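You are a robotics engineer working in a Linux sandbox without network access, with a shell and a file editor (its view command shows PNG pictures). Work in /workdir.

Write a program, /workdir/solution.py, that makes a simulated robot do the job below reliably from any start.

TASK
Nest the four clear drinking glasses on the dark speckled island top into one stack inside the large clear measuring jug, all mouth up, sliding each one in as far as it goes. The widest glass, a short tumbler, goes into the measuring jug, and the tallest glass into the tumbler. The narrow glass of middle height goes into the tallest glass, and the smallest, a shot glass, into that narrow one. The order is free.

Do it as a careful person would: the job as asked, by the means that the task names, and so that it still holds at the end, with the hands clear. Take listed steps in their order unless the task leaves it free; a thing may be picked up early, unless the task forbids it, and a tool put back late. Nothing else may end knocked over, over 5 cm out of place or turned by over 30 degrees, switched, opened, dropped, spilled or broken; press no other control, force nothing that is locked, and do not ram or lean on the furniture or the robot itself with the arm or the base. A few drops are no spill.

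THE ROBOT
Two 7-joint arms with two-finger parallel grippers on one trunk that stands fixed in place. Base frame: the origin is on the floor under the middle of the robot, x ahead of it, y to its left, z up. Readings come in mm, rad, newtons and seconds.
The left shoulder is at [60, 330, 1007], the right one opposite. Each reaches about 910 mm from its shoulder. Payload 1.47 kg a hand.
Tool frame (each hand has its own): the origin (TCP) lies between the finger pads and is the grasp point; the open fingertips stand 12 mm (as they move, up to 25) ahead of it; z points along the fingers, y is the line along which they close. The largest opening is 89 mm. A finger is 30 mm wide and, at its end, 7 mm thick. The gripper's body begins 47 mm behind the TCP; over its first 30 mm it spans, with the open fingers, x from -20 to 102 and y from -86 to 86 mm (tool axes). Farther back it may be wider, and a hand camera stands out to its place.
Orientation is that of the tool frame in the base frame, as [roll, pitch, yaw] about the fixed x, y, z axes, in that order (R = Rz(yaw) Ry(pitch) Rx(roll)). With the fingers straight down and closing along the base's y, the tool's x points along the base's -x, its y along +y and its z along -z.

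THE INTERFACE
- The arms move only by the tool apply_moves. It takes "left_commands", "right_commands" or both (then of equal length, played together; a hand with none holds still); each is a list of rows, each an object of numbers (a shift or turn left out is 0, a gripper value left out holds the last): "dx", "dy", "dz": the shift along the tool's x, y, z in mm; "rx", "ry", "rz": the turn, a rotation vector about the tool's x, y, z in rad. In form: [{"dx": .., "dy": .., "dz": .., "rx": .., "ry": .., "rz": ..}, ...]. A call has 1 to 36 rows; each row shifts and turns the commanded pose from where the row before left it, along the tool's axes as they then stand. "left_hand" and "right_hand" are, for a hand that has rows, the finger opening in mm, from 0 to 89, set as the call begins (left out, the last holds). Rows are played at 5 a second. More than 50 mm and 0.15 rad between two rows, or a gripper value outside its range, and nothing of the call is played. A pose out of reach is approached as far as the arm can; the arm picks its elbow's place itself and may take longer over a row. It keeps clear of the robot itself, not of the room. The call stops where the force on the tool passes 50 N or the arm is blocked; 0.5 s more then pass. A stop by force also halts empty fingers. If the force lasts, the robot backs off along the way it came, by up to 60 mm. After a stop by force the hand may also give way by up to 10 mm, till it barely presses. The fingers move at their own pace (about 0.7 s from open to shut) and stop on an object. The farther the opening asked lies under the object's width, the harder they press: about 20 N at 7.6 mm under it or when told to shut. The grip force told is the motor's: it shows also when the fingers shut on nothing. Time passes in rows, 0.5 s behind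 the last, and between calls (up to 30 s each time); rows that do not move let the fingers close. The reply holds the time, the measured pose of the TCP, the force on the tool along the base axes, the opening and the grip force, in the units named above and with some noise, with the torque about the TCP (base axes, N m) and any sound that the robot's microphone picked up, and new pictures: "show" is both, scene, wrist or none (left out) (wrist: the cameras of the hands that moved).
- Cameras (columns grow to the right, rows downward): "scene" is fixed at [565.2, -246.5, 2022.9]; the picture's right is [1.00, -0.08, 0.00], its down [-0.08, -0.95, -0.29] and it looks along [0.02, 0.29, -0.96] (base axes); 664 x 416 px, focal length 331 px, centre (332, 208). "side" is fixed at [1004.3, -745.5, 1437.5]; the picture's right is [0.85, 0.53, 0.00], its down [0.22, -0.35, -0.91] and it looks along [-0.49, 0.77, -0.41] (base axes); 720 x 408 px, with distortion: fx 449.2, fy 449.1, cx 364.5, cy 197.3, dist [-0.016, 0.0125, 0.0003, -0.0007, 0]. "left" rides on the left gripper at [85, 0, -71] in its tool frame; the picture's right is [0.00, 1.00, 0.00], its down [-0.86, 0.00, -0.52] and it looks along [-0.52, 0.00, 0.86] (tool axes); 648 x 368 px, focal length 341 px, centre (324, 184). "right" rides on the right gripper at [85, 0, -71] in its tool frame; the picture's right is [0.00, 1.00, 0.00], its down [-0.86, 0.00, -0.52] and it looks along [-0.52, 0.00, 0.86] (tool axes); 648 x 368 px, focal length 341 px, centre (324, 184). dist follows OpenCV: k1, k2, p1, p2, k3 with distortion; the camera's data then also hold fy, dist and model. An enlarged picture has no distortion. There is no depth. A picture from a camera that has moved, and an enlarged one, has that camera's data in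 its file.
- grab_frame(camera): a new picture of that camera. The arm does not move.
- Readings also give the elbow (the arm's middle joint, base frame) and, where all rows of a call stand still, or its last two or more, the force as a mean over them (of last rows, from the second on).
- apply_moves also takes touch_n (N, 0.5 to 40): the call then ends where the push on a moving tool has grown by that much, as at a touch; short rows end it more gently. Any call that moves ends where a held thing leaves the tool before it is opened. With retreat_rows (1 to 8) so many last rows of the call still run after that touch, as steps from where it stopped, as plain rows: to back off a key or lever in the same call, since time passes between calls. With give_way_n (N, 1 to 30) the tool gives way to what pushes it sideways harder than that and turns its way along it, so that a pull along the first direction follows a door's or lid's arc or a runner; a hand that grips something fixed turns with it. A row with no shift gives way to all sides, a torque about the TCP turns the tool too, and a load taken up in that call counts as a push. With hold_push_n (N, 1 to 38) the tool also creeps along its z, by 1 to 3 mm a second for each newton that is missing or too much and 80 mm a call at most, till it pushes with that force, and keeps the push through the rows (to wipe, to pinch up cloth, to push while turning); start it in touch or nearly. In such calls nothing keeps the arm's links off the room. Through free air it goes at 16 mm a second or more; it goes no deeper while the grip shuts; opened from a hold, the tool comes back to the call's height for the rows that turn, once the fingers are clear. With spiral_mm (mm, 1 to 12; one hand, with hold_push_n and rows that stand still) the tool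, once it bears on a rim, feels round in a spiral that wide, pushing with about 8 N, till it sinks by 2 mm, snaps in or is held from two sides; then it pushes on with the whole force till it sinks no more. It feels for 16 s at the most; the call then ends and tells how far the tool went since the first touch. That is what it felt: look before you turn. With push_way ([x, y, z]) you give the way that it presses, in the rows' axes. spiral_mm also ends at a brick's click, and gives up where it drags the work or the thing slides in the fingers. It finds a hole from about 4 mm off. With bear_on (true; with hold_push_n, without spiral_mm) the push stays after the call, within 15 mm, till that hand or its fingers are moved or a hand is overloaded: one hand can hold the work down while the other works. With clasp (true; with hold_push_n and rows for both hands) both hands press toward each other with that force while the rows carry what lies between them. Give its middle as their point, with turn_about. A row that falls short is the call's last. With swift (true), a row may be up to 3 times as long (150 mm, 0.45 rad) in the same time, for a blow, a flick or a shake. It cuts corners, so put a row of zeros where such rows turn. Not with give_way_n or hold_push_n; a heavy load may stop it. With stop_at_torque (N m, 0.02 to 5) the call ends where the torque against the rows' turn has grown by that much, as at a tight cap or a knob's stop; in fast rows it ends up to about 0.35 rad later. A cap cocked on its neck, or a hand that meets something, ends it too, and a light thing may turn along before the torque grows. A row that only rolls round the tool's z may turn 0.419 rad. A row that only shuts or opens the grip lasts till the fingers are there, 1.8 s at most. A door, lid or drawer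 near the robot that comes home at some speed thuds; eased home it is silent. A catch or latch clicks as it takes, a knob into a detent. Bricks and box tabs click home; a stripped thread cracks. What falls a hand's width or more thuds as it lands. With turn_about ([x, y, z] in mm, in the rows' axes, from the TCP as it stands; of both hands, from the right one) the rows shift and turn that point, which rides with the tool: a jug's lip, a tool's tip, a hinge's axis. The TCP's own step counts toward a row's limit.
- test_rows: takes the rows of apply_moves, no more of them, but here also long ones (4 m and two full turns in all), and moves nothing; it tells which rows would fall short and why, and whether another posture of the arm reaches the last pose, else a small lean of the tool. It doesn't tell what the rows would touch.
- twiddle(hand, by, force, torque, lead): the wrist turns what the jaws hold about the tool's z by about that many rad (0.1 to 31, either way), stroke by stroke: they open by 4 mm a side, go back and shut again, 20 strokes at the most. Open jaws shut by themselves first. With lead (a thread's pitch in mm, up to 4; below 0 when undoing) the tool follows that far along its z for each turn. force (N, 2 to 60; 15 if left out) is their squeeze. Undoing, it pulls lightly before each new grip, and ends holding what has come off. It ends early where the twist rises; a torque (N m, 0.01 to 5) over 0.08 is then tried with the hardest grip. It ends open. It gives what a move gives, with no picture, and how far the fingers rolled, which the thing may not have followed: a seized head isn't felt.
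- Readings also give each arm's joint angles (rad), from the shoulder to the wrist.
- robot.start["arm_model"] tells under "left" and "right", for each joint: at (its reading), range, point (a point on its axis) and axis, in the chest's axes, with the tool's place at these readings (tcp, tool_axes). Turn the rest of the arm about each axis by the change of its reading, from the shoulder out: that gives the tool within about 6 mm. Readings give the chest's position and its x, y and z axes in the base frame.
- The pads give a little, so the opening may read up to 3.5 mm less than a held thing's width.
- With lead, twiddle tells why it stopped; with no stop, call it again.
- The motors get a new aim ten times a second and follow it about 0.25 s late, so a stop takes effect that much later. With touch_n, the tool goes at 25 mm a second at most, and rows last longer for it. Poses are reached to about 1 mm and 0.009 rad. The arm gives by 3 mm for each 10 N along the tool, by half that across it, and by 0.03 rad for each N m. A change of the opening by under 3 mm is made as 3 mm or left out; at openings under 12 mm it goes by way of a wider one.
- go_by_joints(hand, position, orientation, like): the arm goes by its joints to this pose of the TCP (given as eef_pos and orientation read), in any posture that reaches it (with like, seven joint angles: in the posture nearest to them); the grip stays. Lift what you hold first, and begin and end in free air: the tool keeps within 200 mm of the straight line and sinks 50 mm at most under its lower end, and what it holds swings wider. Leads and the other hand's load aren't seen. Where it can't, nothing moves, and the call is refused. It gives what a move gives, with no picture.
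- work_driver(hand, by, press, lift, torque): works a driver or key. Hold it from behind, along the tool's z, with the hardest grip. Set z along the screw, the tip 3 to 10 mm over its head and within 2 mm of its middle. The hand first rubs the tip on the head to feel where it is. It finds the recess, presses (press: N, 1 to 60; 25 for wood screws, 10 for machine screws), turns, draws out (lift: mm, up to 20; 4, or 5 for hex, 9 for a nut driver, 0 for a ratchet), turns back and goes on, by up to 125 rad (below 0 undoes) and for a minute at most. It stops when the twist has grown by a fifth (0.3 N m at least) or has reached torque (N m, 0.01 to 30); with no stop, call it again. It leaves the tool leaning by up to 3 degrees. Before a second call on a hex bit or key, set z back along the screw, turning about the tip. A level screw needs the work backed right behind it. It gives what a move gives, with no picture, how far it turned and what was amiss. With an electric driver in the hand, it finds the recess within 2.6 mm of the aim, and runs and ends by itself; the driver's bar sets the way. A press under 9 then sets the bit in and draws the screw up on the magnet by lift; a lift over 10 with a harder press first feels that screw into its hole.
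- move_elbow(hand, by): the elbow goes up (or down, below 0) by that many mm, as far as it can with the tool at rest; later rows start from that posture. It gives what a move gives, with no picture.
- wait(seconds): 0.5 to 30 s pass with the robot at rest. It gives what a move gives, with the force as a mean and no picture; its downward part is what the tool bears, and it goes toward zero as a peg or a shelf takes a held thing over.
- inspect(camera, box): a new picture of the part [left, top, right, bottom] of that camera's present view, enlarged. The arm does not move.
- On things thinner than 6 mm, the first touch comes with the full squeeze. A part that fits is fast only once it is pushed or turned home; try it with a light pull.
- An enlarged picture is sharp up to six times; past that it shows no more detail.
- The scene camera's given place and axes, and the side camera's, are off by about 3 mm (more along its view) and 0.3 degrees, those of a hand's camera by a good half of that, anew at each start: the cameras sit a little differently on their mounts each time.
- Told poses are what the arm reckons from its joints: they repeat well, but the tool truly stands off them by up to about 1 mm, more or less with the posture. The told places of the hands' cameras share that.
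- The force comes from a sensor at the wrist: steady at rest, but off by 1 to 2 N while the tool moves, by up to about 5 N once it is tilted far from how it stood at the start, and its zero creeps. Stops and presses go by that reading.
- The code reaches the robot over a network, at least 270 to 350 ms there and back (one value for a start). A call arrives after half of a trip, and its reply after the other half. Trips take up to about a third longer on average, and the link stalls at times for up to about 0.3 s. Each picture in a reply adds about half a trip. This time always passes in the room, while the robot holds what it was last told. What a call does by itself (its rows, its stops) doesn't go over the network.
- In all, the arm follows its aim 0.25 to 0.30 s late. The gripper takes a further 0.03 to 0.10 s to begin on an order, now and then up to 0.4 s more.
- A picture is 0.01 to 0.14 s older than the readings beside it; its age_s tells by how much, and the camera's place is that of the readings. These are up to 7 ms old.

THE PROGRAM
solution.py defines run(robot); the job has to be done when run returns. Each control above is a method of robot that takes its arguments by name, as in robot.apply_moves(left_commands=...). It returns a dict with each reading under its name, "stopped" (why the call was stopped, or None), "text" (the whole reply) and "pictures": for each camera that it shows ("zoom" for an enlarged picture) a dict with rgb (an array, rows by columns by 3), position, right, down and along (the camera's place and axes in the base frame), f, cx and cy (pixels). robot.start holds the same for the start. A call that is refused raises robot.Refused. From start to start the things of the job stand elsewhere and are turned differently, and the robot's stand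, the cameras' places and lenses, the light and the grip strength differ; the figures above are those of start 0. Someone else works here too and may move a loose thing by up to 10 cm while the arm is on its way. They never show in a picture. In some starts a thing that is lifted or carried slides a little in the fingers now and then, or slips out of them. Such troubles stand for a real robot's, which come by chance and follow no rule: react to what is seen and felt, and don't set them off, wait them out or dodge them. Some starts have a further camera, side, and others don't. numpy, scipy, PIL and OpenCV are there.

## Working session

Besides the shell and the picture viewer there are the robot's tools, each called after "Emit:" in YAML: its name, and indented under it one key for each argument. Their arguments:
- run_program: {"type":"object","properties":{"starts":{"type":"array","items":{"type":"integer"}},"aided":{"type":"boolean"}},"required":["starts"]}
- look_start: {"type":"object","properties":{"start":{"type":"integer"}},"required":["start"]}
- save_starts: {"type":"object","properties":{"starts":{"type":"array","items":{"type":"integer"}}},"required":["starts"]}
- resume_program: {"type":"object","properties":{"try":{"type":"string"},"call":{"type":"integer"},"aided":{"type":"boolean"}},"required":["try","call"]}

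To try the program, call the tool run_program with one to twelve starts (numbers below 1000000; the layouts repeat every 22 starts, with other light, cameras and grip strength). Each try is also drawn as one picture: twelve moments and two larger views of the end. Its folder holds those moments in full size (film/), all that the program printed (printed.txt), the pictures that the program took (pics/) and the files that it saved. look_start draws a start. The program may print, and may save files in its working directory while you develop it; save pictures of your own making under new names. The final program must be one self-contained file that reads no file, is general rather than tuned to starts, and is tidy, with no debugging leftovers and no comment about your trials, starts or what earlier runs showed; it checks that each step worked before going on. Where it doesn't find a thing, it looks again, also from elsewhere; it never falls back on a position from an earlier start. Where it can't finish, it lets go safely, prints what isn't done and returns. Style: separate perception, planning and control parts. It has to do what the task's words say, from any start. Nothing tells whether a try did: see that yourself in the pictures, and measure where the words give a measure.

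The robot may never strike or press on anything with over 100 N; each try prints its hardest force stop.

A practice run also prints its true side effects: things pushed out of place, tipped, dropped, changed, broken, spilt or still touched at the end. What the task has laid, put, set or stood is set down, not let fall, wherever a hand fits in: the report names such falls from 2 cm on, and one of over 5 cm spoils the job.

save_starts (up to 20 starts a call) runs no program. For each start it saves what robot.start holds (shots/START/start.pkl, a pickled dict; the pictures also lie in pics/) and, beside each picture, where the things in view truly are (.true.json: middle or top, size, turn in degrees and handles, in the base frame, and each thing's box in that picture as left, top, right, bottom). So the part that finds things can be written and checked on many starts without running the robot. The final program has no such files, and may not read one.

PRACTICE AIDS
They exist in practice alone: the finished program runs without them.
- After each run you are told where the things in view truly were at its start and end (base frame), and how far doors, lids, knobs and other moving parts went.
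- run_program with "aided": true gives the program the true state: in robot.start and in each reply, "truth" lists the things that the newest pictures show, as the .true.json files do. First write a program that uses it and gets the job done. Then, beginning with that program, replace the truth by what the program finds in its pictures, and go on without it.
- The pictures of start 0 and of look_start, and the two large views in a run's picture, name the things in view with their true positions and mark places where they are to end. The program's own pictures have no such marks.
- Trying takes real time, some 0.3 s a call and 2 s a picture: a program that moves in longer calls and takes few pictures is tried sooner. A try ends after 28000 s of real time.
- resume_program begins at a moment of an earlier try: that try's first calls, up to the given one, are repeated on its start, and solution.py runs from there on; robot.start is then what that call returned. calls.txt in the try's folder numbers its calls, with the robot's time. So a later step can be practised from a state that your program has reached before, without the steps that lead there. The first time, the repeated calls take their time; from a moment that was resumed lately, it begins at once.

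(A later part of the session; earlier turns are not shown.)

Emit:
run_program:
  starts: [30008,31021,32012,33003,34016,35007,36020,37011,38002,39015,40006]

```text
start 30008: the program ran to its end; ended at 512 s after 230 calls; force stops 0; side effects: none; picture: runs/037_start30008/film.png
truly, at the start (base frame, mm): tumbler middle [513.0, 159.0, 950.0], turned 97.0 degrees; measuring jug top [895.0, 61.0, 904.0], turned 33.0 degrees; tall glass middle [626.0, -320.0, 970.0], turned -148.0 degrees; tumbler top [513.0, 159.0, 908.0], turned 97.0 degrees; cider glass middle [565.0, 404.0, 955.0], turned 106.0 degrees; tall glass top [626.0, -320.0, 908.0], turned -148.0 degrees; tot glass middle [911.0, -86.0, 938.0], turned -109.0 degrees; cider glass top [565.0, 404.0, 908.0], turned 106.0 degrees
truly, at the end (base frame, mm): tumbler middle [880.0, 77.0, 954.0], turned 87.0 degrees; measuring jug top [867.0, 78.0, 904.0], turned 33.0 degrees; tall glass middle [879.0, 78.0, 989.0], turned -123.0 degrees; cider glass middle [879.0, 78.0, 996.0], turned 89.0 degrees; tot glass middle [878.0, 78.0, 1020.0], turned -128.0 degrees; cider glass top [880.0, 78.0, 949.0], turned 89.0 degrees
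truly, parts that move: string drawer slides from 0 (shut) to 257 (open) mm: 0 at the start, 0 to 0 on the way, 0 at the end; baking spoon drawer slides from 0 (shut) to 257 (open) mm: 0 at the start, 0 to 0 on the way, 0 at the end
Looking again: stopped in row 6 (right hand): the held thing left the tool; the commanded pose is now the measured one.
Looking again: stopped in row 6 (right hand): the held thing left the tool; the commanded pose is now the measured one.

start 31021: the program ran to its end; ended at 289 s after 134 calls; force stops 0; side effects: none; picture: runs/037_start31021/film.png
truly, at the start (base frame, mm): tumbler middle [580.0, -28.0, 950.0], turned -94.0 degrees; measuring jug top [799.0, 55.0, 904.0], turned 172.0 degrees; tall glass middle [726.0, -231.0, 970.0], turned 132.0 degrees; tumbler top [580.0, -28.0, 908.0], turned -94.0 degrees; cider glass middle [579.0, 393.0, 955.0], turned -29.0 degrees; tall glass top [726.0, -231.0, 908.0], turned 132.0 degrees; tot glass middle [863.0, -167.0, 938.0], turned -149.0 degrees; cider glass top [579.0, 393.0, 908.0], turned -29.0 degrees
truly, at the end (base frame, mm): tumbler middle [801.0, 54.0, 954.0], turned -81.0 degrees; measuring jug top [799.0, 55.0, 904.0], turned 172.0 degrees; tall glass middle [801.0, 55.0, 989.0], turned 151.0 degrees; tumbler top [801.0, 54.0, 912.0], turned -81.0 degrees; cider glass middle [801.0, 55.0, 996.0], turned -60.0 degrees; tall glass top [801.0, 54.0, 927.0], turned 151.0 degrees; tot glass middle [801.0, 55.0, 1019.0], turned -132.0 degrees; cider glass top [801.0, 54.0, 949.0], turned -60.0 degrees
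truly, parts that move: string drawer slides from 0 (shut) to 257 (open) mm: 0 at the start, 0 to 0 on the way, 0 at the end; baking spoon drawer slides from 0 (shut) to 257 (open) mm: 0 at the start, 0 to 0 on the way, 0 at the end; napkin drawer slides from 0 (shut) to 257 (open) mm: 0 at the start, 0 to 0 on the way, 0 at the end

start 32012: the program ran to its end; ended at 299 s after 139 calls; force stops 0; side effects: none; picture: runs/037_start32012/film.png
truly, at the start (base frame, mm): tumbler middle [578.0, 78.0, 950.0], turned 100.0 degrees; measuring jug top [782.0, 43.0, 904.0], turned -20.0 degrees; tall glass middle [738.0, -254.0, 970.0], turned 84.0 degrees; tumbler top [578.0, 78.0, 908.0], turned 100.0 degrees; cider glass middle [636.0, 531.0, 955.0], turned 180.0 degrees; tall glass top [738.0, -254.0, 908.0], turned 84.0 degrees; tot glass middle [773.0, -109.0, 938.0], turned -144.0 degrees; cider glass top [636.0, 531.0, 908.0], turned 180.0 degrees
truly, at the end (base frame, mm): tumbler middle [789.0, 42.0, 954.0], turned 106.0 degrees; measuring jug top [782.0, 43.0, 904.0], turned -20.0 degrees; tall glass middle [789.0, 42.0, 989.0], turned 105.0 degrees; tumbler top [789.0, 42.0, 912.0], turned 106.0 degrees; cider glass middle [789.0, 42.0, 996.0], turned 140.0 degrees; tall glass top [789.0, 42.0, 927.0], turned 105.0 degrees; tot glass middle [789.0, 42.0, 1019.0], turned -150.0 degrees; cider glass top [789.0, 42.0, 949.0], turned 140.0 degrees
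truly, parts that move: string drawer slides from 0 (shut) to 257 (open) mm: 0 at the start, 0 to 0 on the way, 0 at the end; baking spoon drawer slides from 0 (shut) to 257 (open) mm: 0 at the start, 0 to 0 on the way, 0 at the end; napkin drawer slides from 0 (shut) to 257 (open) mm: 0 at the start, 0 to 0 on the way, 0 at the end

start 33003: the program ran to its end; ended at 305 s after 139 calls; force stops 0; side effects: none; picture: runs/037_start33003/film.png
truly, at the start (base frame, mm): tumbler middle [516.0, 269.0, 950.0], turned -111.0 degrees; measuring jug top [612.0, 0.0, 904.0], turned 0.0 degrees; tall glass middle [537.0, -252.0, 970.0], turned -14.0 degrees; tumbler top [516.0, 269.0, 908.0], turned -111.0 degrees; cider glass middle [542.0, 486.0, 955.0], turned 176.0 degrees; tall glass top [537.0, -252.0, 908.0], turned -14.0 degrees; tot glass middle [727.0, -110.0, 938.0], turned -19.0 degrees; cider glass top [542.0, 486.0, 908.0], turned 176.0 degrees; measuring jug middle [627.0, 0.0, 972.0], turned 0.0 degrees
truly, at the end (base frame, mm): tumbler middle [611.0, 1.0, 954.0], turned -139.0 degrees; measuring jug top [612.0, 0.0, 904.0], turned 0.0 degrees; tall glass middle [612.0, 1.0, 989.0], turned 3.0 degrees; tumbler top [611.0, 1.0, 912.0], turned -139.0 degrees; cider glass middle [612.0, 1.0, 996.0], turned 109.0 degrees; tall glass top [611.0, 1.0, 927.0], turned 3.0 degrees; tot glass middle [612.0, 1.0, 1019.0], turned 0.0 degrees; cider glass top [611.0, 1.0, 949.0], turned 109.0 degrees

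start 34016: the program ran to its end; ended at 354 s after 158 calls; force stops 0; side effects: none; picture: runs/037_start34016/film.png
truly, at the start (base frame, mm): tumbler middle [528.0, 75.0, 950.0], turned -174.0 degrees; measuring jug top [862.0, -37.0, 904.0], turned 137.0 degrees; tall glass middle [513.0, -231.0, 970.0], turned -46.0 degrees; tumbler top [528.0, 75.0, 908.0], turned -174.0 degrees; cider glass middle [503.0, 483.0, 955.0], turned 78.0 degrees; tall glass top [513.0, -231.0, 908.0], turned -46.0 degrees; tot glass middle [736.0, -173.0, 938.0], turned 72.0 degrees; cider glass top [503.0, 483.0, 908.0], turned 78.0 degrees
truly, at the end (base frame, mm): tumbler middle [878.0, -38.0, 954.0], turned 160.0 degrees; measuring jug top [861.0, -37.0, 904.0], turned 137.0 degrees; tall glass middle [878.0, -38.0, 989.0], turned -47.0 degrees; tumbler top [878.0, -38.0, 912.0], turned 160.0 degrees; cider glass middle [878.0, -38.0, 996.0], turned 24.0 degrees; tot glass middle [878.0, -38.0, 1019.0], turned 97.0 degrees; cider glass top [878.0, -38.0, 948.0], turned 24.0 degrees
truly, parts that move: string drawer slides from 0 (shut) to 257 (open) mm: 0 at the start, 0 to 0 on the way, 0 at the end; baking spoon drawer slides from 0 (shut) to 257 (open) mm: 0 at the start, 0 to 0 on the way, 0 at the end; napkin drawer slides from 0 (shut) to 257 (open) mm: 0 at the start, 0 to 0 on the way, 0 at the end

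start 35007: the program ran to its end; ended at 572 s after 278 calls; force stops 0; side effects: none; picture: runs/037_start35007/film.png
truly, at the start (base frame, mm): tumbler middle [620.0, 53.0, 950.0], turned -70.0 degrees; measuring jug top [789.0, -196.0, 904.0], turned 95.0 degrees; tall glass middle [727.0, -327.0, 970.0], turned 130.0 degrees; tumbler top [620.0, 53.0, 908.0], turned -70.0 degrees; cider glass middle [647.0, 311.0, 955.0], turned 108.0 degrees; tall glass top [727.0, -327.0, 908.0], turned 130.0 degrees; tot glass middle [896.0, -100.0, 938.0], turned -173.0 degrees; cider glass top [647.0, 311.0, 908.0], turned 108.0 degrees
truly, at the end (base frame, mm): tumbler middle [787.0, -196.0, 954.0], turned -106.0 degrees; measuring jug top [785.0, -193.0, 904.0], turned 94.0 degrees; tall glass middle [785.0, -196.0, 989.0], turned 145.0 degrees; tumbler top [787.0, -196.0, 912.0], turned -106.0 degrees; cider glass middle [785.0, -196.0, 996.0], turned 77.0 degrees; tall glass top [787.0, -196.0, 927.0], turned 145.0 degrees; tot glass middle [785.0, -196.0, 1020.0], turned -175.0 degrees; cider glass top [786.0, -196.0, 949.0], turned 77.0 degrees
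truly, parts that move: string drawer slides from 0 (shut) to 257 (open) mm: 0 at the start, 0 to 0 on the way, 0 at the end; baking spoon drawer slides from 0 (shut) to 257 (open) mm: 0 at the start, 0 to 0 on the way, 0 at the end; napkin drawer slides from 0 (shut) to 257 (open) mm: 0 at the start, 0 to 0 on the way, 0 at the end
Looking again: the tumbler has slid in the fingers.
Looking again: stopped in row 6 (right hand): the held thing left the tool; the commanded pose is now the measured one.

start 36020: the program ran to its end; ended at 268 s after 125 calls; force stops 0; side effects: none; picture: runs/037_start36020/film.png
truly, at the start (base frame, mm): tumbler middle [550.0, 117.0, 950.0], turned 88.0 degrees; measuring jug top [745.0, 109.0, 904.0], turned -10.0 degrees; tall glass middle [556.0, -4.0, 970.0], turned -133.0 degrees; tumbler top [550.0, 117.0, 908.0], turned 88.0 degrees; cider glass middle [536.0, 326.0, 955.0], turned 103.0 degrees; tall glass top [556.0, -4.0, 908.0], turned -133.0 degrees; tot glass middle [893.0, -15.0, 938.0], turned 44.0 degrees; cider glass top [536.0, 326.0, 908.0], turned 103.0 degrees
truly, at the end (base frame, mm): tumbler middle [746.0, 101.0, 954.0], turned 101.0 degrees; measuring jug top [745.0, 109.0, 904.0], turned -10.0 degrees; tall glass middle [745.0, 101.0, 989.0], turned -117.0 degrees; tumbler top [746.0, 101.0, 912.0], turned 101.0 degrees; cider glass middle [745.0, 101.0, 996.0], turned 93.0 degrees; tall glass top [746.0, 101.0, 927.0], turned -117.0 degrees; tot glass middle [745.0, 101.0, 1020.0], turned 56.0 degrees; cider glass top [745.0, 101.0, 949.0], turned 93.0 degrees
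truly, parts that move: string drawer slides from 0 (shut) to 257 (open) mm: 0 at the start, 0 to 0 on the way, 0 at the end; napkin drawer slides from 0 (shut) to 257 (open) mm: 0 at the start, 0 to 0 on the way, 0 at the end; baking spoon drawer slides from 0 (shut) to 257 (open) mm: 0 at the start, 0 to 0 on the way, 0 at the end

start 37011: the program ran to its end; ended at 545 s after 239 calls; force stops 0; side effects: none; picture: runs/037_start37011/film.png
truly, at the start (base frame, mm): tumbler middle [526.0, 297.0, 950.0], turned 151.0 degrees; measuring jug top [753.0, 3.0, 904.0], turned -43.0 degrees; tall glass middle [512.0, -42.0, 970.0], turned 160.0 degrees; tumbler top [526.0, 297.0, 908.0], turned 151.0 degrees; cider glass middle [690.0, 478.0, 955.0], turned -96.0 degrees; tall glass top [512.0, -42.0, 908.0], turned 160.0 degrees; tot glass middle [947.0, -196.0, 938.0], turned 66.0 degrees; cider glass top [690.0, 478.0, 908.0], turned -96.0 degrees
truly, at the end (base frame, mm): tumbler middle [748.0, -14.0, 954.0], turned 135.0 degrees; measuring jug top [749.0, -4.0, 904.0], turned -42.0 degrees; tall glass middle [748.0, -14.0, 989.0], turned 150.0 degrees; tumbler top [748.0, -14.0, 912.0], turned 135.0 degrees; cider glass middle [748.0, -14.0, 996.0], turned -101.0 degrees; tall glass top [748.0, -14.0, 927.0], turned 150.0 degrees; tot glass middle [748.0, -14.0, 1020.0], turned 115.0 degrees; cider glass top [748.0, -14.0, 949.0], turned -101.0 degrees
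truly, parts that move: string drawer slides from 0 (shut) to 257 (open) mm: 0 at the start, 0 to 0 on the way, 0 at the end; baking spoon drawer slides from 0 (shut) to 257 (open) mm: 0 at the start, 0 to 0 on the way, 0 at the end
Looking again: the fingers have met the tumbler.

start 38002: the program ran to its end; ended at 323 s after 148 calls; force stops 0; side effects: none; picture: runs/037_start38002/film.png
truly, at the start (base frame, mm): tumbler middle [685.0, 92.0, 950.0], turned 150.0 degrees; measuring jug top [848.0, -14.0, 904.0], turned -117.0 degrees; tall glass middle [542.0, -40.0, 970.0], turned -84.0 degrees; tumbler top [685.0, 92.0, 908.0], turned 150.0 degrees; cider glass middle [598.0, 545.0, 955.0], turned 29.0 degrees; tall glass top [542.0, -40.0, 908.0], turned -84.0 degrees; tot glass middle [747.0, -184.0, 938.0], turned 174.0 degrees; cider glass top [598.0, 545.0, 908.0], turned 29.0 degrees
truly, at the end (base frame, mm): tumbler middle [857.0, -8.0, 954.0], turned 145.0 degrees; measuring jug top [845.0, -13.0, 904.0], turned -115.0 degrees; tall glass middle [856.0, -8.0, 989.0], turned -93.0 degrees; tumbler top [857.0, -8.0, 912.0], turned 145.0 degrees; cider glass middle [856.0, -8.0, 996.0], turned -19.0 degrees; tall glass top [857.0, -8.0, 927.0], turned -93.0 degrees; tot glass middle [856.0, -8.0, 1020.0], turned 163.0 degrees; cider glass top [856.0, -8.0, 949.0], turned -19.0 degrees
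truly, parts that move: string drawer slides from 0 (shut) to 257 (open) mm: 0 at the start, 0 to 0 on the way, 0 at the end

start 39015: the program ran to its end; ended at 442 s after 199 calls; force stops 0; side effects: none; picture: runs/037_start39015/film.png
truly, at the start (base frame, mm): tumbler middle [607.0, 164.0, 950.0], turned 170.0 degrees; measuring jug top [735.0, -171.0, 904.0], turned 0.0 degrees; tall glass middle [553.0, -386.0, 970.0], turned -59.0 degrees; tumbler top [607.0, 164.0, 908.0], turned 170.0 degrees; cider glass middle [538.0, 368.0, 955.0], turned -78.0 degrees; tall glass top [553.0, -386.0, 908.0], turned -59.0 degrees; tot glass middle [920.0, -196.0, 938.0], turned 122.0 degrees; cider glass top [538.0, 368.0, 908.0], turned -78.0 degrees
truly, at the end (base frame, mm): tumbler middle [741.0, -180.0, 954.0], turned 140.0 degrees; measuring jug top [741.0, -178.0, 904.0], turned -3.0 degrees; tall glass middle [740.0, -180.0, 989.0], turned -40.0 degrees; tumbler top [741.0, -180.0, 912.0], turned 140.0 degrees; cider glass middle [740.0, -180.0, 996.0], turned -115.0 degrees; tall glass top [741.0, -180.0, 927.0], turned -40.0 degrees; tot glass middle [740.0, -180.0, 1020.0], turned 139.0 degrees; cider glass top [741.0, -180.0, 949.0], turned -115.0 degrees

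start 40006: the program ran to its end; ended at 309 s after 139 calls; force stops 0; side effects: none; picture: runs/037_start40006/film.png
truly, at the start (base frame, mm): tumbler middle [567.0, 211.0, 950.0], turned 67.0 degrees; measuring jug top [676.0, 0.0, 904.0], turned 0.0 degrees; tall glass middle [779.0, -146.0, 970.0], turned -43.0 degrees; tumbler top [567.0, 211.0, 908.0], turned 67.0 degrees; cider glass middle [660.0, 403.0, 955.0], turned 156.0 degrees; tall glass top [779.0, -146.0, 908.0], turned -43.0 degrees; tot glass middle [893.0, -60.0, 938.0], turned -105.0 degrees; cider glass top [660.0, 403.0, 908.0], turned 156.0 degrees
truly, at the end (base frame, mm): tumbler middle [674.0, 1.0, 954.0], turned 50.0 degrees; measuring jug top [676.0, 1.0, 904.0], turned 0.0 degrees; tall glass middle [673.0, 1.0, 989.0], turned -30.0 degrees; tumbler top [674.0, 1.0, 912.0], turned 50.0 degrees; cider glass middle [673.0, 1.0, 996.0], turned 148.0 degrees; tall glass top [674.0, 1.0, 927.0], turned -30.0 degrees; tot glass middle [673.0, 1.0, 1020.0], turned -103.0 degrees; cider glass top [674.0, 1.0, 949.0], turned 148.0 degrees
```

Emit:
run_program:
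  starts: [41019,42010,43001,44014,45005,46018,47009,48000,49013,50004,51017]

```text
start 41019: the program ran to its end; ended at 279 s after 134 calls; force stops 0; side effects: none; picture: runs/038_start41019/film.png
truly, at the start (base frame, mm): tumbler middle [539.0, 135.0, 950.0], turned 13.0 degrees; measuring jug top [610.0, 0.0, 904.0], turned 0.0 degrees; tall glass middle [610.0, -353.0, 970.0], turned -5.0 degrees; tumbler top [539.0, 135.0, 908.0], turned 13.0 degrees; cider glass middle [528.0, 285.0, 955.0], turned 156.0 degrees; tall glass top [610.0, -353.0, 908.0], turned -5.0 degrees; tot glass middle [811.0, -63.0, 938.0], turned -162.0 degrees; cider glass top [528.0, 285.0, 908.0], turned 156.0 degrees
truly, at the end (base frame, mm): tumbler middle [605.0, 1.0, 954.0], turned 6.0 degrees; measuring jug top [610.0, 0.0, 904.0], turned 0.0 degrees; tall glass middle [605.0, 1.0, 990.0], turned 32.0 degrees; tumbler top [605.0, 1.0, 912.0], turned 6.0 degrees; cider glass middle [605.0, 1.0, 997.0], turned 137.0 degrees; tall glass top [605.0, 1.0, 927.0], turned 32.0 degrees; tot glass middle [605.0, 1.0, 1020.0], turned -150.0 degrees; cider glass top [605.0, 1.0, 950.0], turned 137.0 degrees
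truly, parts that move: string drawer slides from 0 (shut) to 257 (open) mm: 0 at the start, 0 to 0 on the way, 0 at the end; baking spoon drawer slides from 0 (shut) to 257 (open) mm: 0 at the start, 0 to 0 on the way, 0 at the end

start 42010: the program ran to its end; ended at 312 s after 148 calls; force stops 0; side effects: none; picture: runs/038_start42010/film.png
truly, at the start (base frame, mm): tumbler middle [535.0, -10.0, 950.0], turned 76.0 degrees; measuring jug top [770.0, 61.0, 904.0], turned 178.0 degrees; tall glass middle [524.0, -332.0, 970.0], turned -119.0 degrees; tumbler top [535.0, -10.0, 908.0], turned 76.0 degrees; cider glass middle [586.0, 487.0, 955.0], turned -180.0 degrees; tall glass top [524.0, -332.0, 908.0], turned -119.0 degrees; tot glass middle [855.0, -145.0, 938.0], turned -157.0 degrees; cider glass top [586.0, 487.0, 908.0], turned -180.0 degrees
truly, at the end (base frame, mm): tumbler middle [778.0, 63.0, 954.0], turned 132.0 degrees; measuring jug top [769.0, 60.0, 904.0], turned 178.0 degrees; tall glass middle [777.0, 63.0, 989.0], turned -74.0 degrees; tumbler top [778.0, 63.0, 912.0], turned 132.0 degrees; cider glass middle [777.0, 63.0, 996.0], turned 147.0 degrees; tall glass top [778.0, 63.0, 927.0], turned -74.0 degrees; tot glass middle [777.0, 63.0, 1019.0], turned -142.0 degrees; cider glass top [778.0, 63.0, 949.0], turned 147.0 degrees
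truly, parts that move: string drawer slides from 0 (shut) to 257 (open) mm: 0 at the start, 0 to 0 on the way, 0 at the end; baking spoon drawer slides from 0 (shut) to 257 (open) mm: 0 at the start, 0 to 0 on the way, 0 at the end; napkin drawer slides from 0 (shut) to 257 (open) mm: 0 at the start, 0 to 0 on the way, 0 at the end

start 43001: the program ran to its end; ended at 294 s after 133 calls; force stops 0; side effects: none; picture: runs/038_start43001/film.png
truly, at the start (base frame, mm): tumbler middle [592.0, 190.0, 950.0], turned -29.0 degrees; measuring jug top [789.0, 67.0, 904.0], turned 0.0 degrees; tall glass middle [605.0, 12.0, 970.0], turned -40.0 degrees; tumbler top [592.0, 190.0, 908.0], turned -29.0 degrees; cider glass middle [559.0, 333.0, 955.0], turned -80.0 degrees; tall glass top [605.0, 12.0, 908.0], turned -40.0 degrees; tot glass middle [886.0, -142.0, 938.0], turned 53.0 degrees; cider glass top [559.0, 333.0, 908.0], turned -80.0 degrees
truly, at the end (base frame, mm): tumbler middle [788.0, 64.0, 954.0], turned -33.0 degrees; measuring jug top [789.0, 67.0, 904.0], turned 1.0 degrees; tall glass middle [788.0, 64.0, 989.0], turned -30.0 degrees; tumbler top [788.0, 64.0, 912.0], turned -33.0 degrees; cider glass middle [788.0, 64.0, 996.0], turned -100.0 degrees; tall glass top [788.0, 64.0, 927.0], turned -30.0 degrees; tot glass middle [788.0, 65.0, 1020.0], turned 82.0 degrees; cider glass top [788.0, 64.0, 949.0], turned -100.0 degrees
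truly, parts that move: string drawer slides from 0 (shut) to 257 (open) mm: 0 at the start, 0 to 0 on the way, 0 at the end; napkin drawer slides from 0 (shut) to 257 (open) mm: 0 at the start, 0 to 0 on the way, 0 at the end; baking spoon drawer slides from 0 (shut) to 257 (open) mm: 0 at the start, 0 to 0 on the way, 0 at the end

start 44014: the program ran to its end; ended at 272 s after 128 calls; force stops 0; side effects: none; picture: runs/038_start44014/film.png
truly, at the start (base frame, mm): tumbler middle [578.0, -292.0, 950.0], turned -174.0 degrees; measuring jug top [550.0, -491.0, 904.0], turned 117.0 degrees; tall glass middle [221.0, -675.0, 970.0], turned 3.0 degrees; tumbler top [578.0, -292.0, 908.0], turned -174.0 degrees; cider glass middle [791.0, -123.0, 955.0], turned 168.0 degrees; tall glass top [221.0, -675.0, 908.0], turned 3.0 degrees; tot glass middle [438.0, -613.0, 938.0], turned 113.0 degrees; cider glass top [791.0, -123.0, 908.0], turned 168.0 degrees
truly, at the end (base frame, mm): tumbler middle [554.0, -492.0, 954.0], turned 157.0 degrees; measuring jug top [550.0, -491.0, 904.0], turned 117.0 degrees; tall glass middle [553.0, -492.0, 989.0], turned 54.0 degrees; tumbler top [554.0, -492.0, 912.0], turned 157.0 degrees; cider glass middle [553.0, -492.0, 996.0], turned -161.0 degrees; tall glass top [554.0, -492.0, 927.0], turned 54.0 degrees; tot glass middle [552.0, -491.0, 1019.0], turned 126.0 degrees; cider glass top [553.0, -492.0, 949.0], turned -161.0 degrees; measuring jug middle [544.0, -478.0, 972.0], turned 117.0 degrees
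truly, parts that move: string drawer slides from 0 (shut) to 257 (open) mm: 0 at the start, 0 to 0 on the way, 0 at the end; baking spoon drawer slides from 0 (shut) to 257 (open) mm: 0 at the start, 0 to 0 on the way, 0 at the end; napkin drawer slides from 0 (shut) to 257 (open) mm: 0 at the start, 0 to 0 on the way, 0 at the end

start 45005: the program ran to its end; ended at 286 s after 131 calls; force stops 0; side effects: none; picture: runs/038_start45005/film.png
truly, at the start (base frame, mm): tumbler middle [638.0, 112.0, 950.0], turned -5.0 degrees; measuring jug top [843.0, -62.0, 904.0], turned 86.0 degrees; tall glass middle [713.0, -167.0, 970.0], turned 61.0 degrees; tumbler top [638.0, 112.0, 908.0], turned -5.0 degrees; cider glass middle [604.0, 383.0, 955.0], turned -3.0 degrees; tall glass top [713.0, -167.0, 908.0], turned 61.0 degrees; tot glass middle [800.0, -230.0, 938.0], turned 180.0 degrees; cider glass top [604.0, 383.0, 908.0], turned -3.0 degrees
truly, at the end (base frame, mm): tumbler middle [850.0, -55.0, 954.0], turned -30.0 degrees; measuring jug top [842.0, -62.0, 904.0], turned 85.0 degrees; tall glass middle [850.0, -55.0, 990.0], turned 62.0 degrees; tumbler top [850.0, -55.0, 912.0], turned -30.0 degrees; cider glass middle [849.0, -55.0, 997.0], turned -43.0 degrees; tall glass top [850.0, -55.0, 928.0], turned 62.0 degrees; tot glass middle [849.0, -56.0, 1021.0], turned -151.0 degrees; cider glass top [850.0, -55.0, 950.0], turned -43.0 degrees
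truly, parts that move: string drawer slides from 0 (shut) to 257 (open) mm: 0 at the start, 0 to 0 on the way, 0 at the end; baking spoon drawer slides from 0 (shut) to 257 (open) mm: 0 at the start, 0 to 0 on the way, 0 at the end; napkin drawer slides from 0 (shut) to 257 (open) mm: 0 at the start, 0 to 0 on the way, 0 at the end

start 46018: the program ran to its end; ended at 362 s after 169 calls; force stops 0; side effects: none; picture: runs/038_start46018/film.png
truly, at the start (base frame, mm): tumbler middle [520.0, 180.0, 950.0], turned 125.0 degrees; measuring jug top [719.0, 38.0, 904.0], turned 63.0 degrees; tall glass middle [547.0, -301.0, 970.0], turned -100.0 degrees; tumbler top [520.0, 180.0, 908.0], turned 125.0 degrees; cider glass middle [634.0, 223.0, 955.0], turned -24.0 degrees; tall glass top [547.0, -301.0, 908.0], turned -100.0 degrees; tot glass middle [739.0, -119.0, 938.0], turned -5.0 degrees; cider glass top [634.0, 223.0, 908.0], turned -24.0 degrees
truly, at the end (base frame, mm): tumbler middle [722.0, 34.0, 954.0], turned 113.0 degrees; measuring jug top [719.0, 38.0, 904.0], turned 62.0 degrees; tall glass middle [723.0, 34.0, 989.0], turned -72.0 degrees; tumbler top [722.0, 34.0, 912.0], turned 113.0 degrees; cider glass middle [723.0, 34.0, 996.0], turned -37.0 degrees; tall glass top [722.0, 34.0, 927.0], turned -72.0 degrees; tot glass middle [724.0, 35.0, 1019.0], turned -1.0 degrees; cider glass top [723.0, 34.0, 949.0], turned -37.0 degrees
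truly, parts that move: string drawer slides from 0 (shut) to 257 (open) mm: 0 at the start, 0 to 0 on the way, 0 at the end; baking spoon drawer slides from 0 (shut) to 257 (open) mm: 0 at the start, 0 to 0 on the way, 0 at the end
Looking again: the tall glass has slid in the fingers.

start 47009: the program ran to its end; ended at 302 s after 145 calls; force stops 0; side effects: none; picture: runs/038_start47009/film.png
truly, at the start (base frame, mm): tumbler middle [625.0, 102.0, 950.0], turned 177.0 degrees; measuring jug top [813.0, -89.0, 904.0], turned -60.0 degrees; tall glass middle [539.0, 4.0, 970.0], turned 7.0 degrees; tumbler top [625.0, 102.0, 908.0], turned 177.0 degrees; cider glass middle [540.0, 503.0, 955.0], turned 112.0 degrees; tall glass top [539.0, 4.0, 908.0], turned 7.0 degrees; tot glass middle [670.0, -200.0, 938.0], turned 180.0 degrees; cider glass top [540.0, 503.0, 908.0], turned 112.0 degrees
truly, at the end (base frame, mm): tumbler middle [816.0, -86.0, 954.0], turned -176.0 degrees; measuring jug top [813.0, -89.0, 904.0], turned -60.0 degrees; tall glass middle [816.0, -86.0, 989.0], turned -10.0 degrees; tumbler top [816.0, -86.0, 912.0], turned -176.0 degrees; cider glass middle [816.0, -86.0, 996.0], turned 64.0 degrees; tall glass top [816.0, -86.0, 927.0], turned -10.0 degrees; tot glass middle [816.0, -86.0, 1019.0], turned -154.0 degrees; cider glass top [816.0, -86.0, 949.0], turned 64.0 degrees
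truly, parts that move: string drawer slides from 0 (shut) to 257 (open) mm: 0 at the start, 0 to 0 on the way, 0 at the end; napkin drawer slides from 0 (shut) to 257 (open) mm: 0 at the start, 0 to 0 on the way, 0 at the end; baking spoon drawer slides from 0 (shut) to 257 (open) mm: 0 at the start, 0 to 0 on the way, 0 at the end

start 48000: the program ran to its end; ended at 307 s after 139 calls; force stops 0; side effects: none; picture: runs/038_start48000/film.png
truly, at the start (base frame, mm): tumbler middle [602.0, 302.0, 950.0], turned -178.0 degrees; measuring jug top [772.0, 65.0, 904.0], turned -55.0 degrees; tall glass middle [514.0, -309.0, 970.0], turned 118.0 degrees; tumbler top [602.0, 302.0, 908.0], turned -178.0 degrees; cider glass middle [510.0, 566.0, 955.0], turned 28.0 degrees; tall glass top [514.0, -309.0, 908.0], turned 118.0 degrees; tot glass middle [845.0, -125.0, 938.0], turned 24.0 degrees; cider glass top [510.0, 566.0, 908.0], turned 28.0 degrees
truly, at the end (base frame, mm): tumbler middle [772.0, 63.0, 954.0], turned 149.0 degrees; measuring jug top [772.0, 65.0, 904.0], turned -55.0 degrees; tall glass middle [770.0, 63.0, 989.0], turned 118.0 degrees; tumbler top [772.0, 63.0, 912.0], turned 149.0 degrees; cider glass middle [770.0, 63.0, 996.0], turned -22.0 degrees; tall glass top [772.0, 63.0, 927.0], turned 118.0 degrees; tot glass middle [770.0, 63.0, 1020.0], turned 51.0 degrees; cider glass top [771.0, 63.0, 949.0], turned -22.0 degrees
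truly, parts that move: string drawer slides from 0 (shut) to 257 (open) mm: 0 at the start, 0 to 0 on the way, 0 at the end; baking spoon drawer slides from 0 (shut) to 257 (open) mm: 0 at the start, 0 to 0 on the way, 0 at the end; napkin drawer slides from 0 (shut) to 257 (open) mm: 0 at the start, 0 to 0 on the way, 0 at the end

start 49013: the program ran to its end; ended at 286 s after 139 calls; force stops 0; side effects: none; picture: runs/038_start49013/film.png
truly, at the start (base frame, mm): tumbler middle [513.0, -7.0, 950.0], turned 115.0 degrees; measuring jug top [723.0, -45.0, 904.0], turned 15.0 degrees; tall glass middle [548.0, -329.0, 970.0], turned 133.0 degrees; tumbler top [513.0, -7.0, 908.0], turned 115.0 degrees; cider glass middle [606.0, 459.0, 955.0], turned -27.0 degrees; tall glass top [548.0, -329.0, 908.0], turned 133.0 degrees; tot glass middle [905.0, -129.0, 938.0], turned -113.0 degrees; cider glass top [606.0, 459.0, 908.0], turned -27.0 degrees
truly, at the end (base frame, mm): tumbler middle [730.0, -45.0, 954.0], turned 102.0 degrees; measuring jug top [723.0, -45.0, 904.0], turned 15.0 degrees; tall glass middle [730.0, -45.0, 989.0], turned 157.0 degrees; tumbler top [730.0, -45.0, 912.0], turned 102.0 degrees; cider glass middle [730.0, -45.0, 996.0], turned -62.0 degrees; tall glass top [730.0, -45.0, 927.0], turned 157.0 degrees; tot glass middle [730.0, -45.0, 1020.0], turned -133.0 degrees; cider glass top [730.0, -45.0, 949.0], turned -62.0 degrees
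truly, parts that move: string drawer slides from 0 (shut) to 257 (open) mm: 0 at the start, 0 to 0 on the way, 0 at the end; baking spoon drawer slides from 0 (shut) to 257 (open) mm: 0 at the start, 0 to 0 on the way, 0 at the end

start 50004: the program ran to its end; ended at 262 s after 124 calls; force stops 0; side effects: none; picture: runs/038_start50004/film.png
truly, at the start (base frame, mm): tumbler middle [520.0, 93.0, 950.0], turned -102.0 degrees; measuring jug top [713.0, -131.0, 904.0], turned 26.0 degrees; tall glass middle [562.0, -38.0, 970.0], turned -120.0 degrees; tumbler top [520.0, 93.0, 908.0], turned -102.0 degrees; cider glass middle [603.0, 220.0, 955.0], turned 108.0 degrees; tall glass top [562.0, -38.0, 908.0], turned -120.0 degrees; tot glass middle [885.0, -187.0, 938.0], turned -157.0 degrees; cider glass top [603.0, 220.0, 908.0], turned 108.0 degrees; measuring jug middle [726.0, -125.0, 972.0], turned 26.0 degrees
truly, at the end (base frame, mm): tumbler middle [717.0, -132.0, 954.0], turned -134.0 degrees; measuring jug top [712.0, -132.0, 904.0], turned 25.0 degrees; tall glass middle [717.0, -132.0, 989.0], turned -134.0 degrees; tumbler top [717.0, -132.0, 912.0], turned -134.0 degrees; cider glass middle [716.0, -133.0, 997.0], turned 82.0 degrees; tall glass top [717.0, -132.0, 927.0], turned -134.0 degrees; tot glass middle [716.0, -133.0, 1020.0], turned -172.0 degrees; cider glass top [717.0, -132.0, 949.0], turned 82.0 degrees
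truly, parts that move: string drawer slides from 0 (shut) to 257 (open) mm: 0 at the start, 0 to 0 on the way, 0 at the end

start 51017: the program ran to its end; ended at 292 s after 141 calls; force stops 0; side effects: none; picture: runs/038_start51017/film.png
truly, at the start (base frame, mm): tumbler middle [523.0, -63.0, 950.0], turned 8.0 degrees; measuring jug top [745.0, -67.0, 904.0], turned -1.0 degrees; tall glass middle [644.0, -204.0, 970.0], turned 36.0 degrees; tumbler top [523.0, -63.0, 908.0], turned 8.0 degrees; cider glass middle [523.0, 389.0, 955.0], turned 31.0 degrees; tall glass top [644.0, -204.0, 908.0], turned 36.0 degrees; tot glass middle [902.0, -153.0, 938.0], turned -145.0 degrees; cider glass top [523.0, 389.0, 908.0], turned 31.0 degrees
truly, at the end (base frame, mm): tumbler middle [744.0, -65.0, 954.0], turned -2.0 degrees; measuring jug top [745.0, -68.0, 904.0], turned -1.0 degrees; tall glass middle [744.0, -65.0, 989.0], turned 46.0 degrees; tumbler top [744.0, -65.0, 912.0], turned -2.0 degrees; cider glass middle [745.0, -65.0, 996.0], turned 11.0 degrees; tall glass top [744.0, -65.0, 927.0], turned 46.0 degrees; tot glass middle [745.0, -65.0, 1019.0], turned -135.0 degrees; cider glass top [744.0, -65.0, 949.0], turned 11.0 degrees
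truly, parts that move: string drawer slides from 0 (shut) to 257 (open) mm: 0 at the start, 0 to 0 on the way, 0 at the end; baking spoon drawer slides from 0 (shut) to 257 (open) mm: 0 at the start, 0 to 0 on the way, 0 at the end; napkin drawer slides from 0 (shut) to 257 (open) mm: 0 at the start, 0 to 0 on the way, 0 at the end
```

```bash
cd /workdir && cmp solution.py good_v7.py && echo same && python3 -m py_compile solution.py && echo compiles && wc -l solution.py && grep -nE "open\(|pickle|np\.load|imread|imwrite|truth" solution.py | head; ls runs | tail -3
```

```text
same
compiles
1924 solution.py
038_start49013
038_start50004
038_start51017
```

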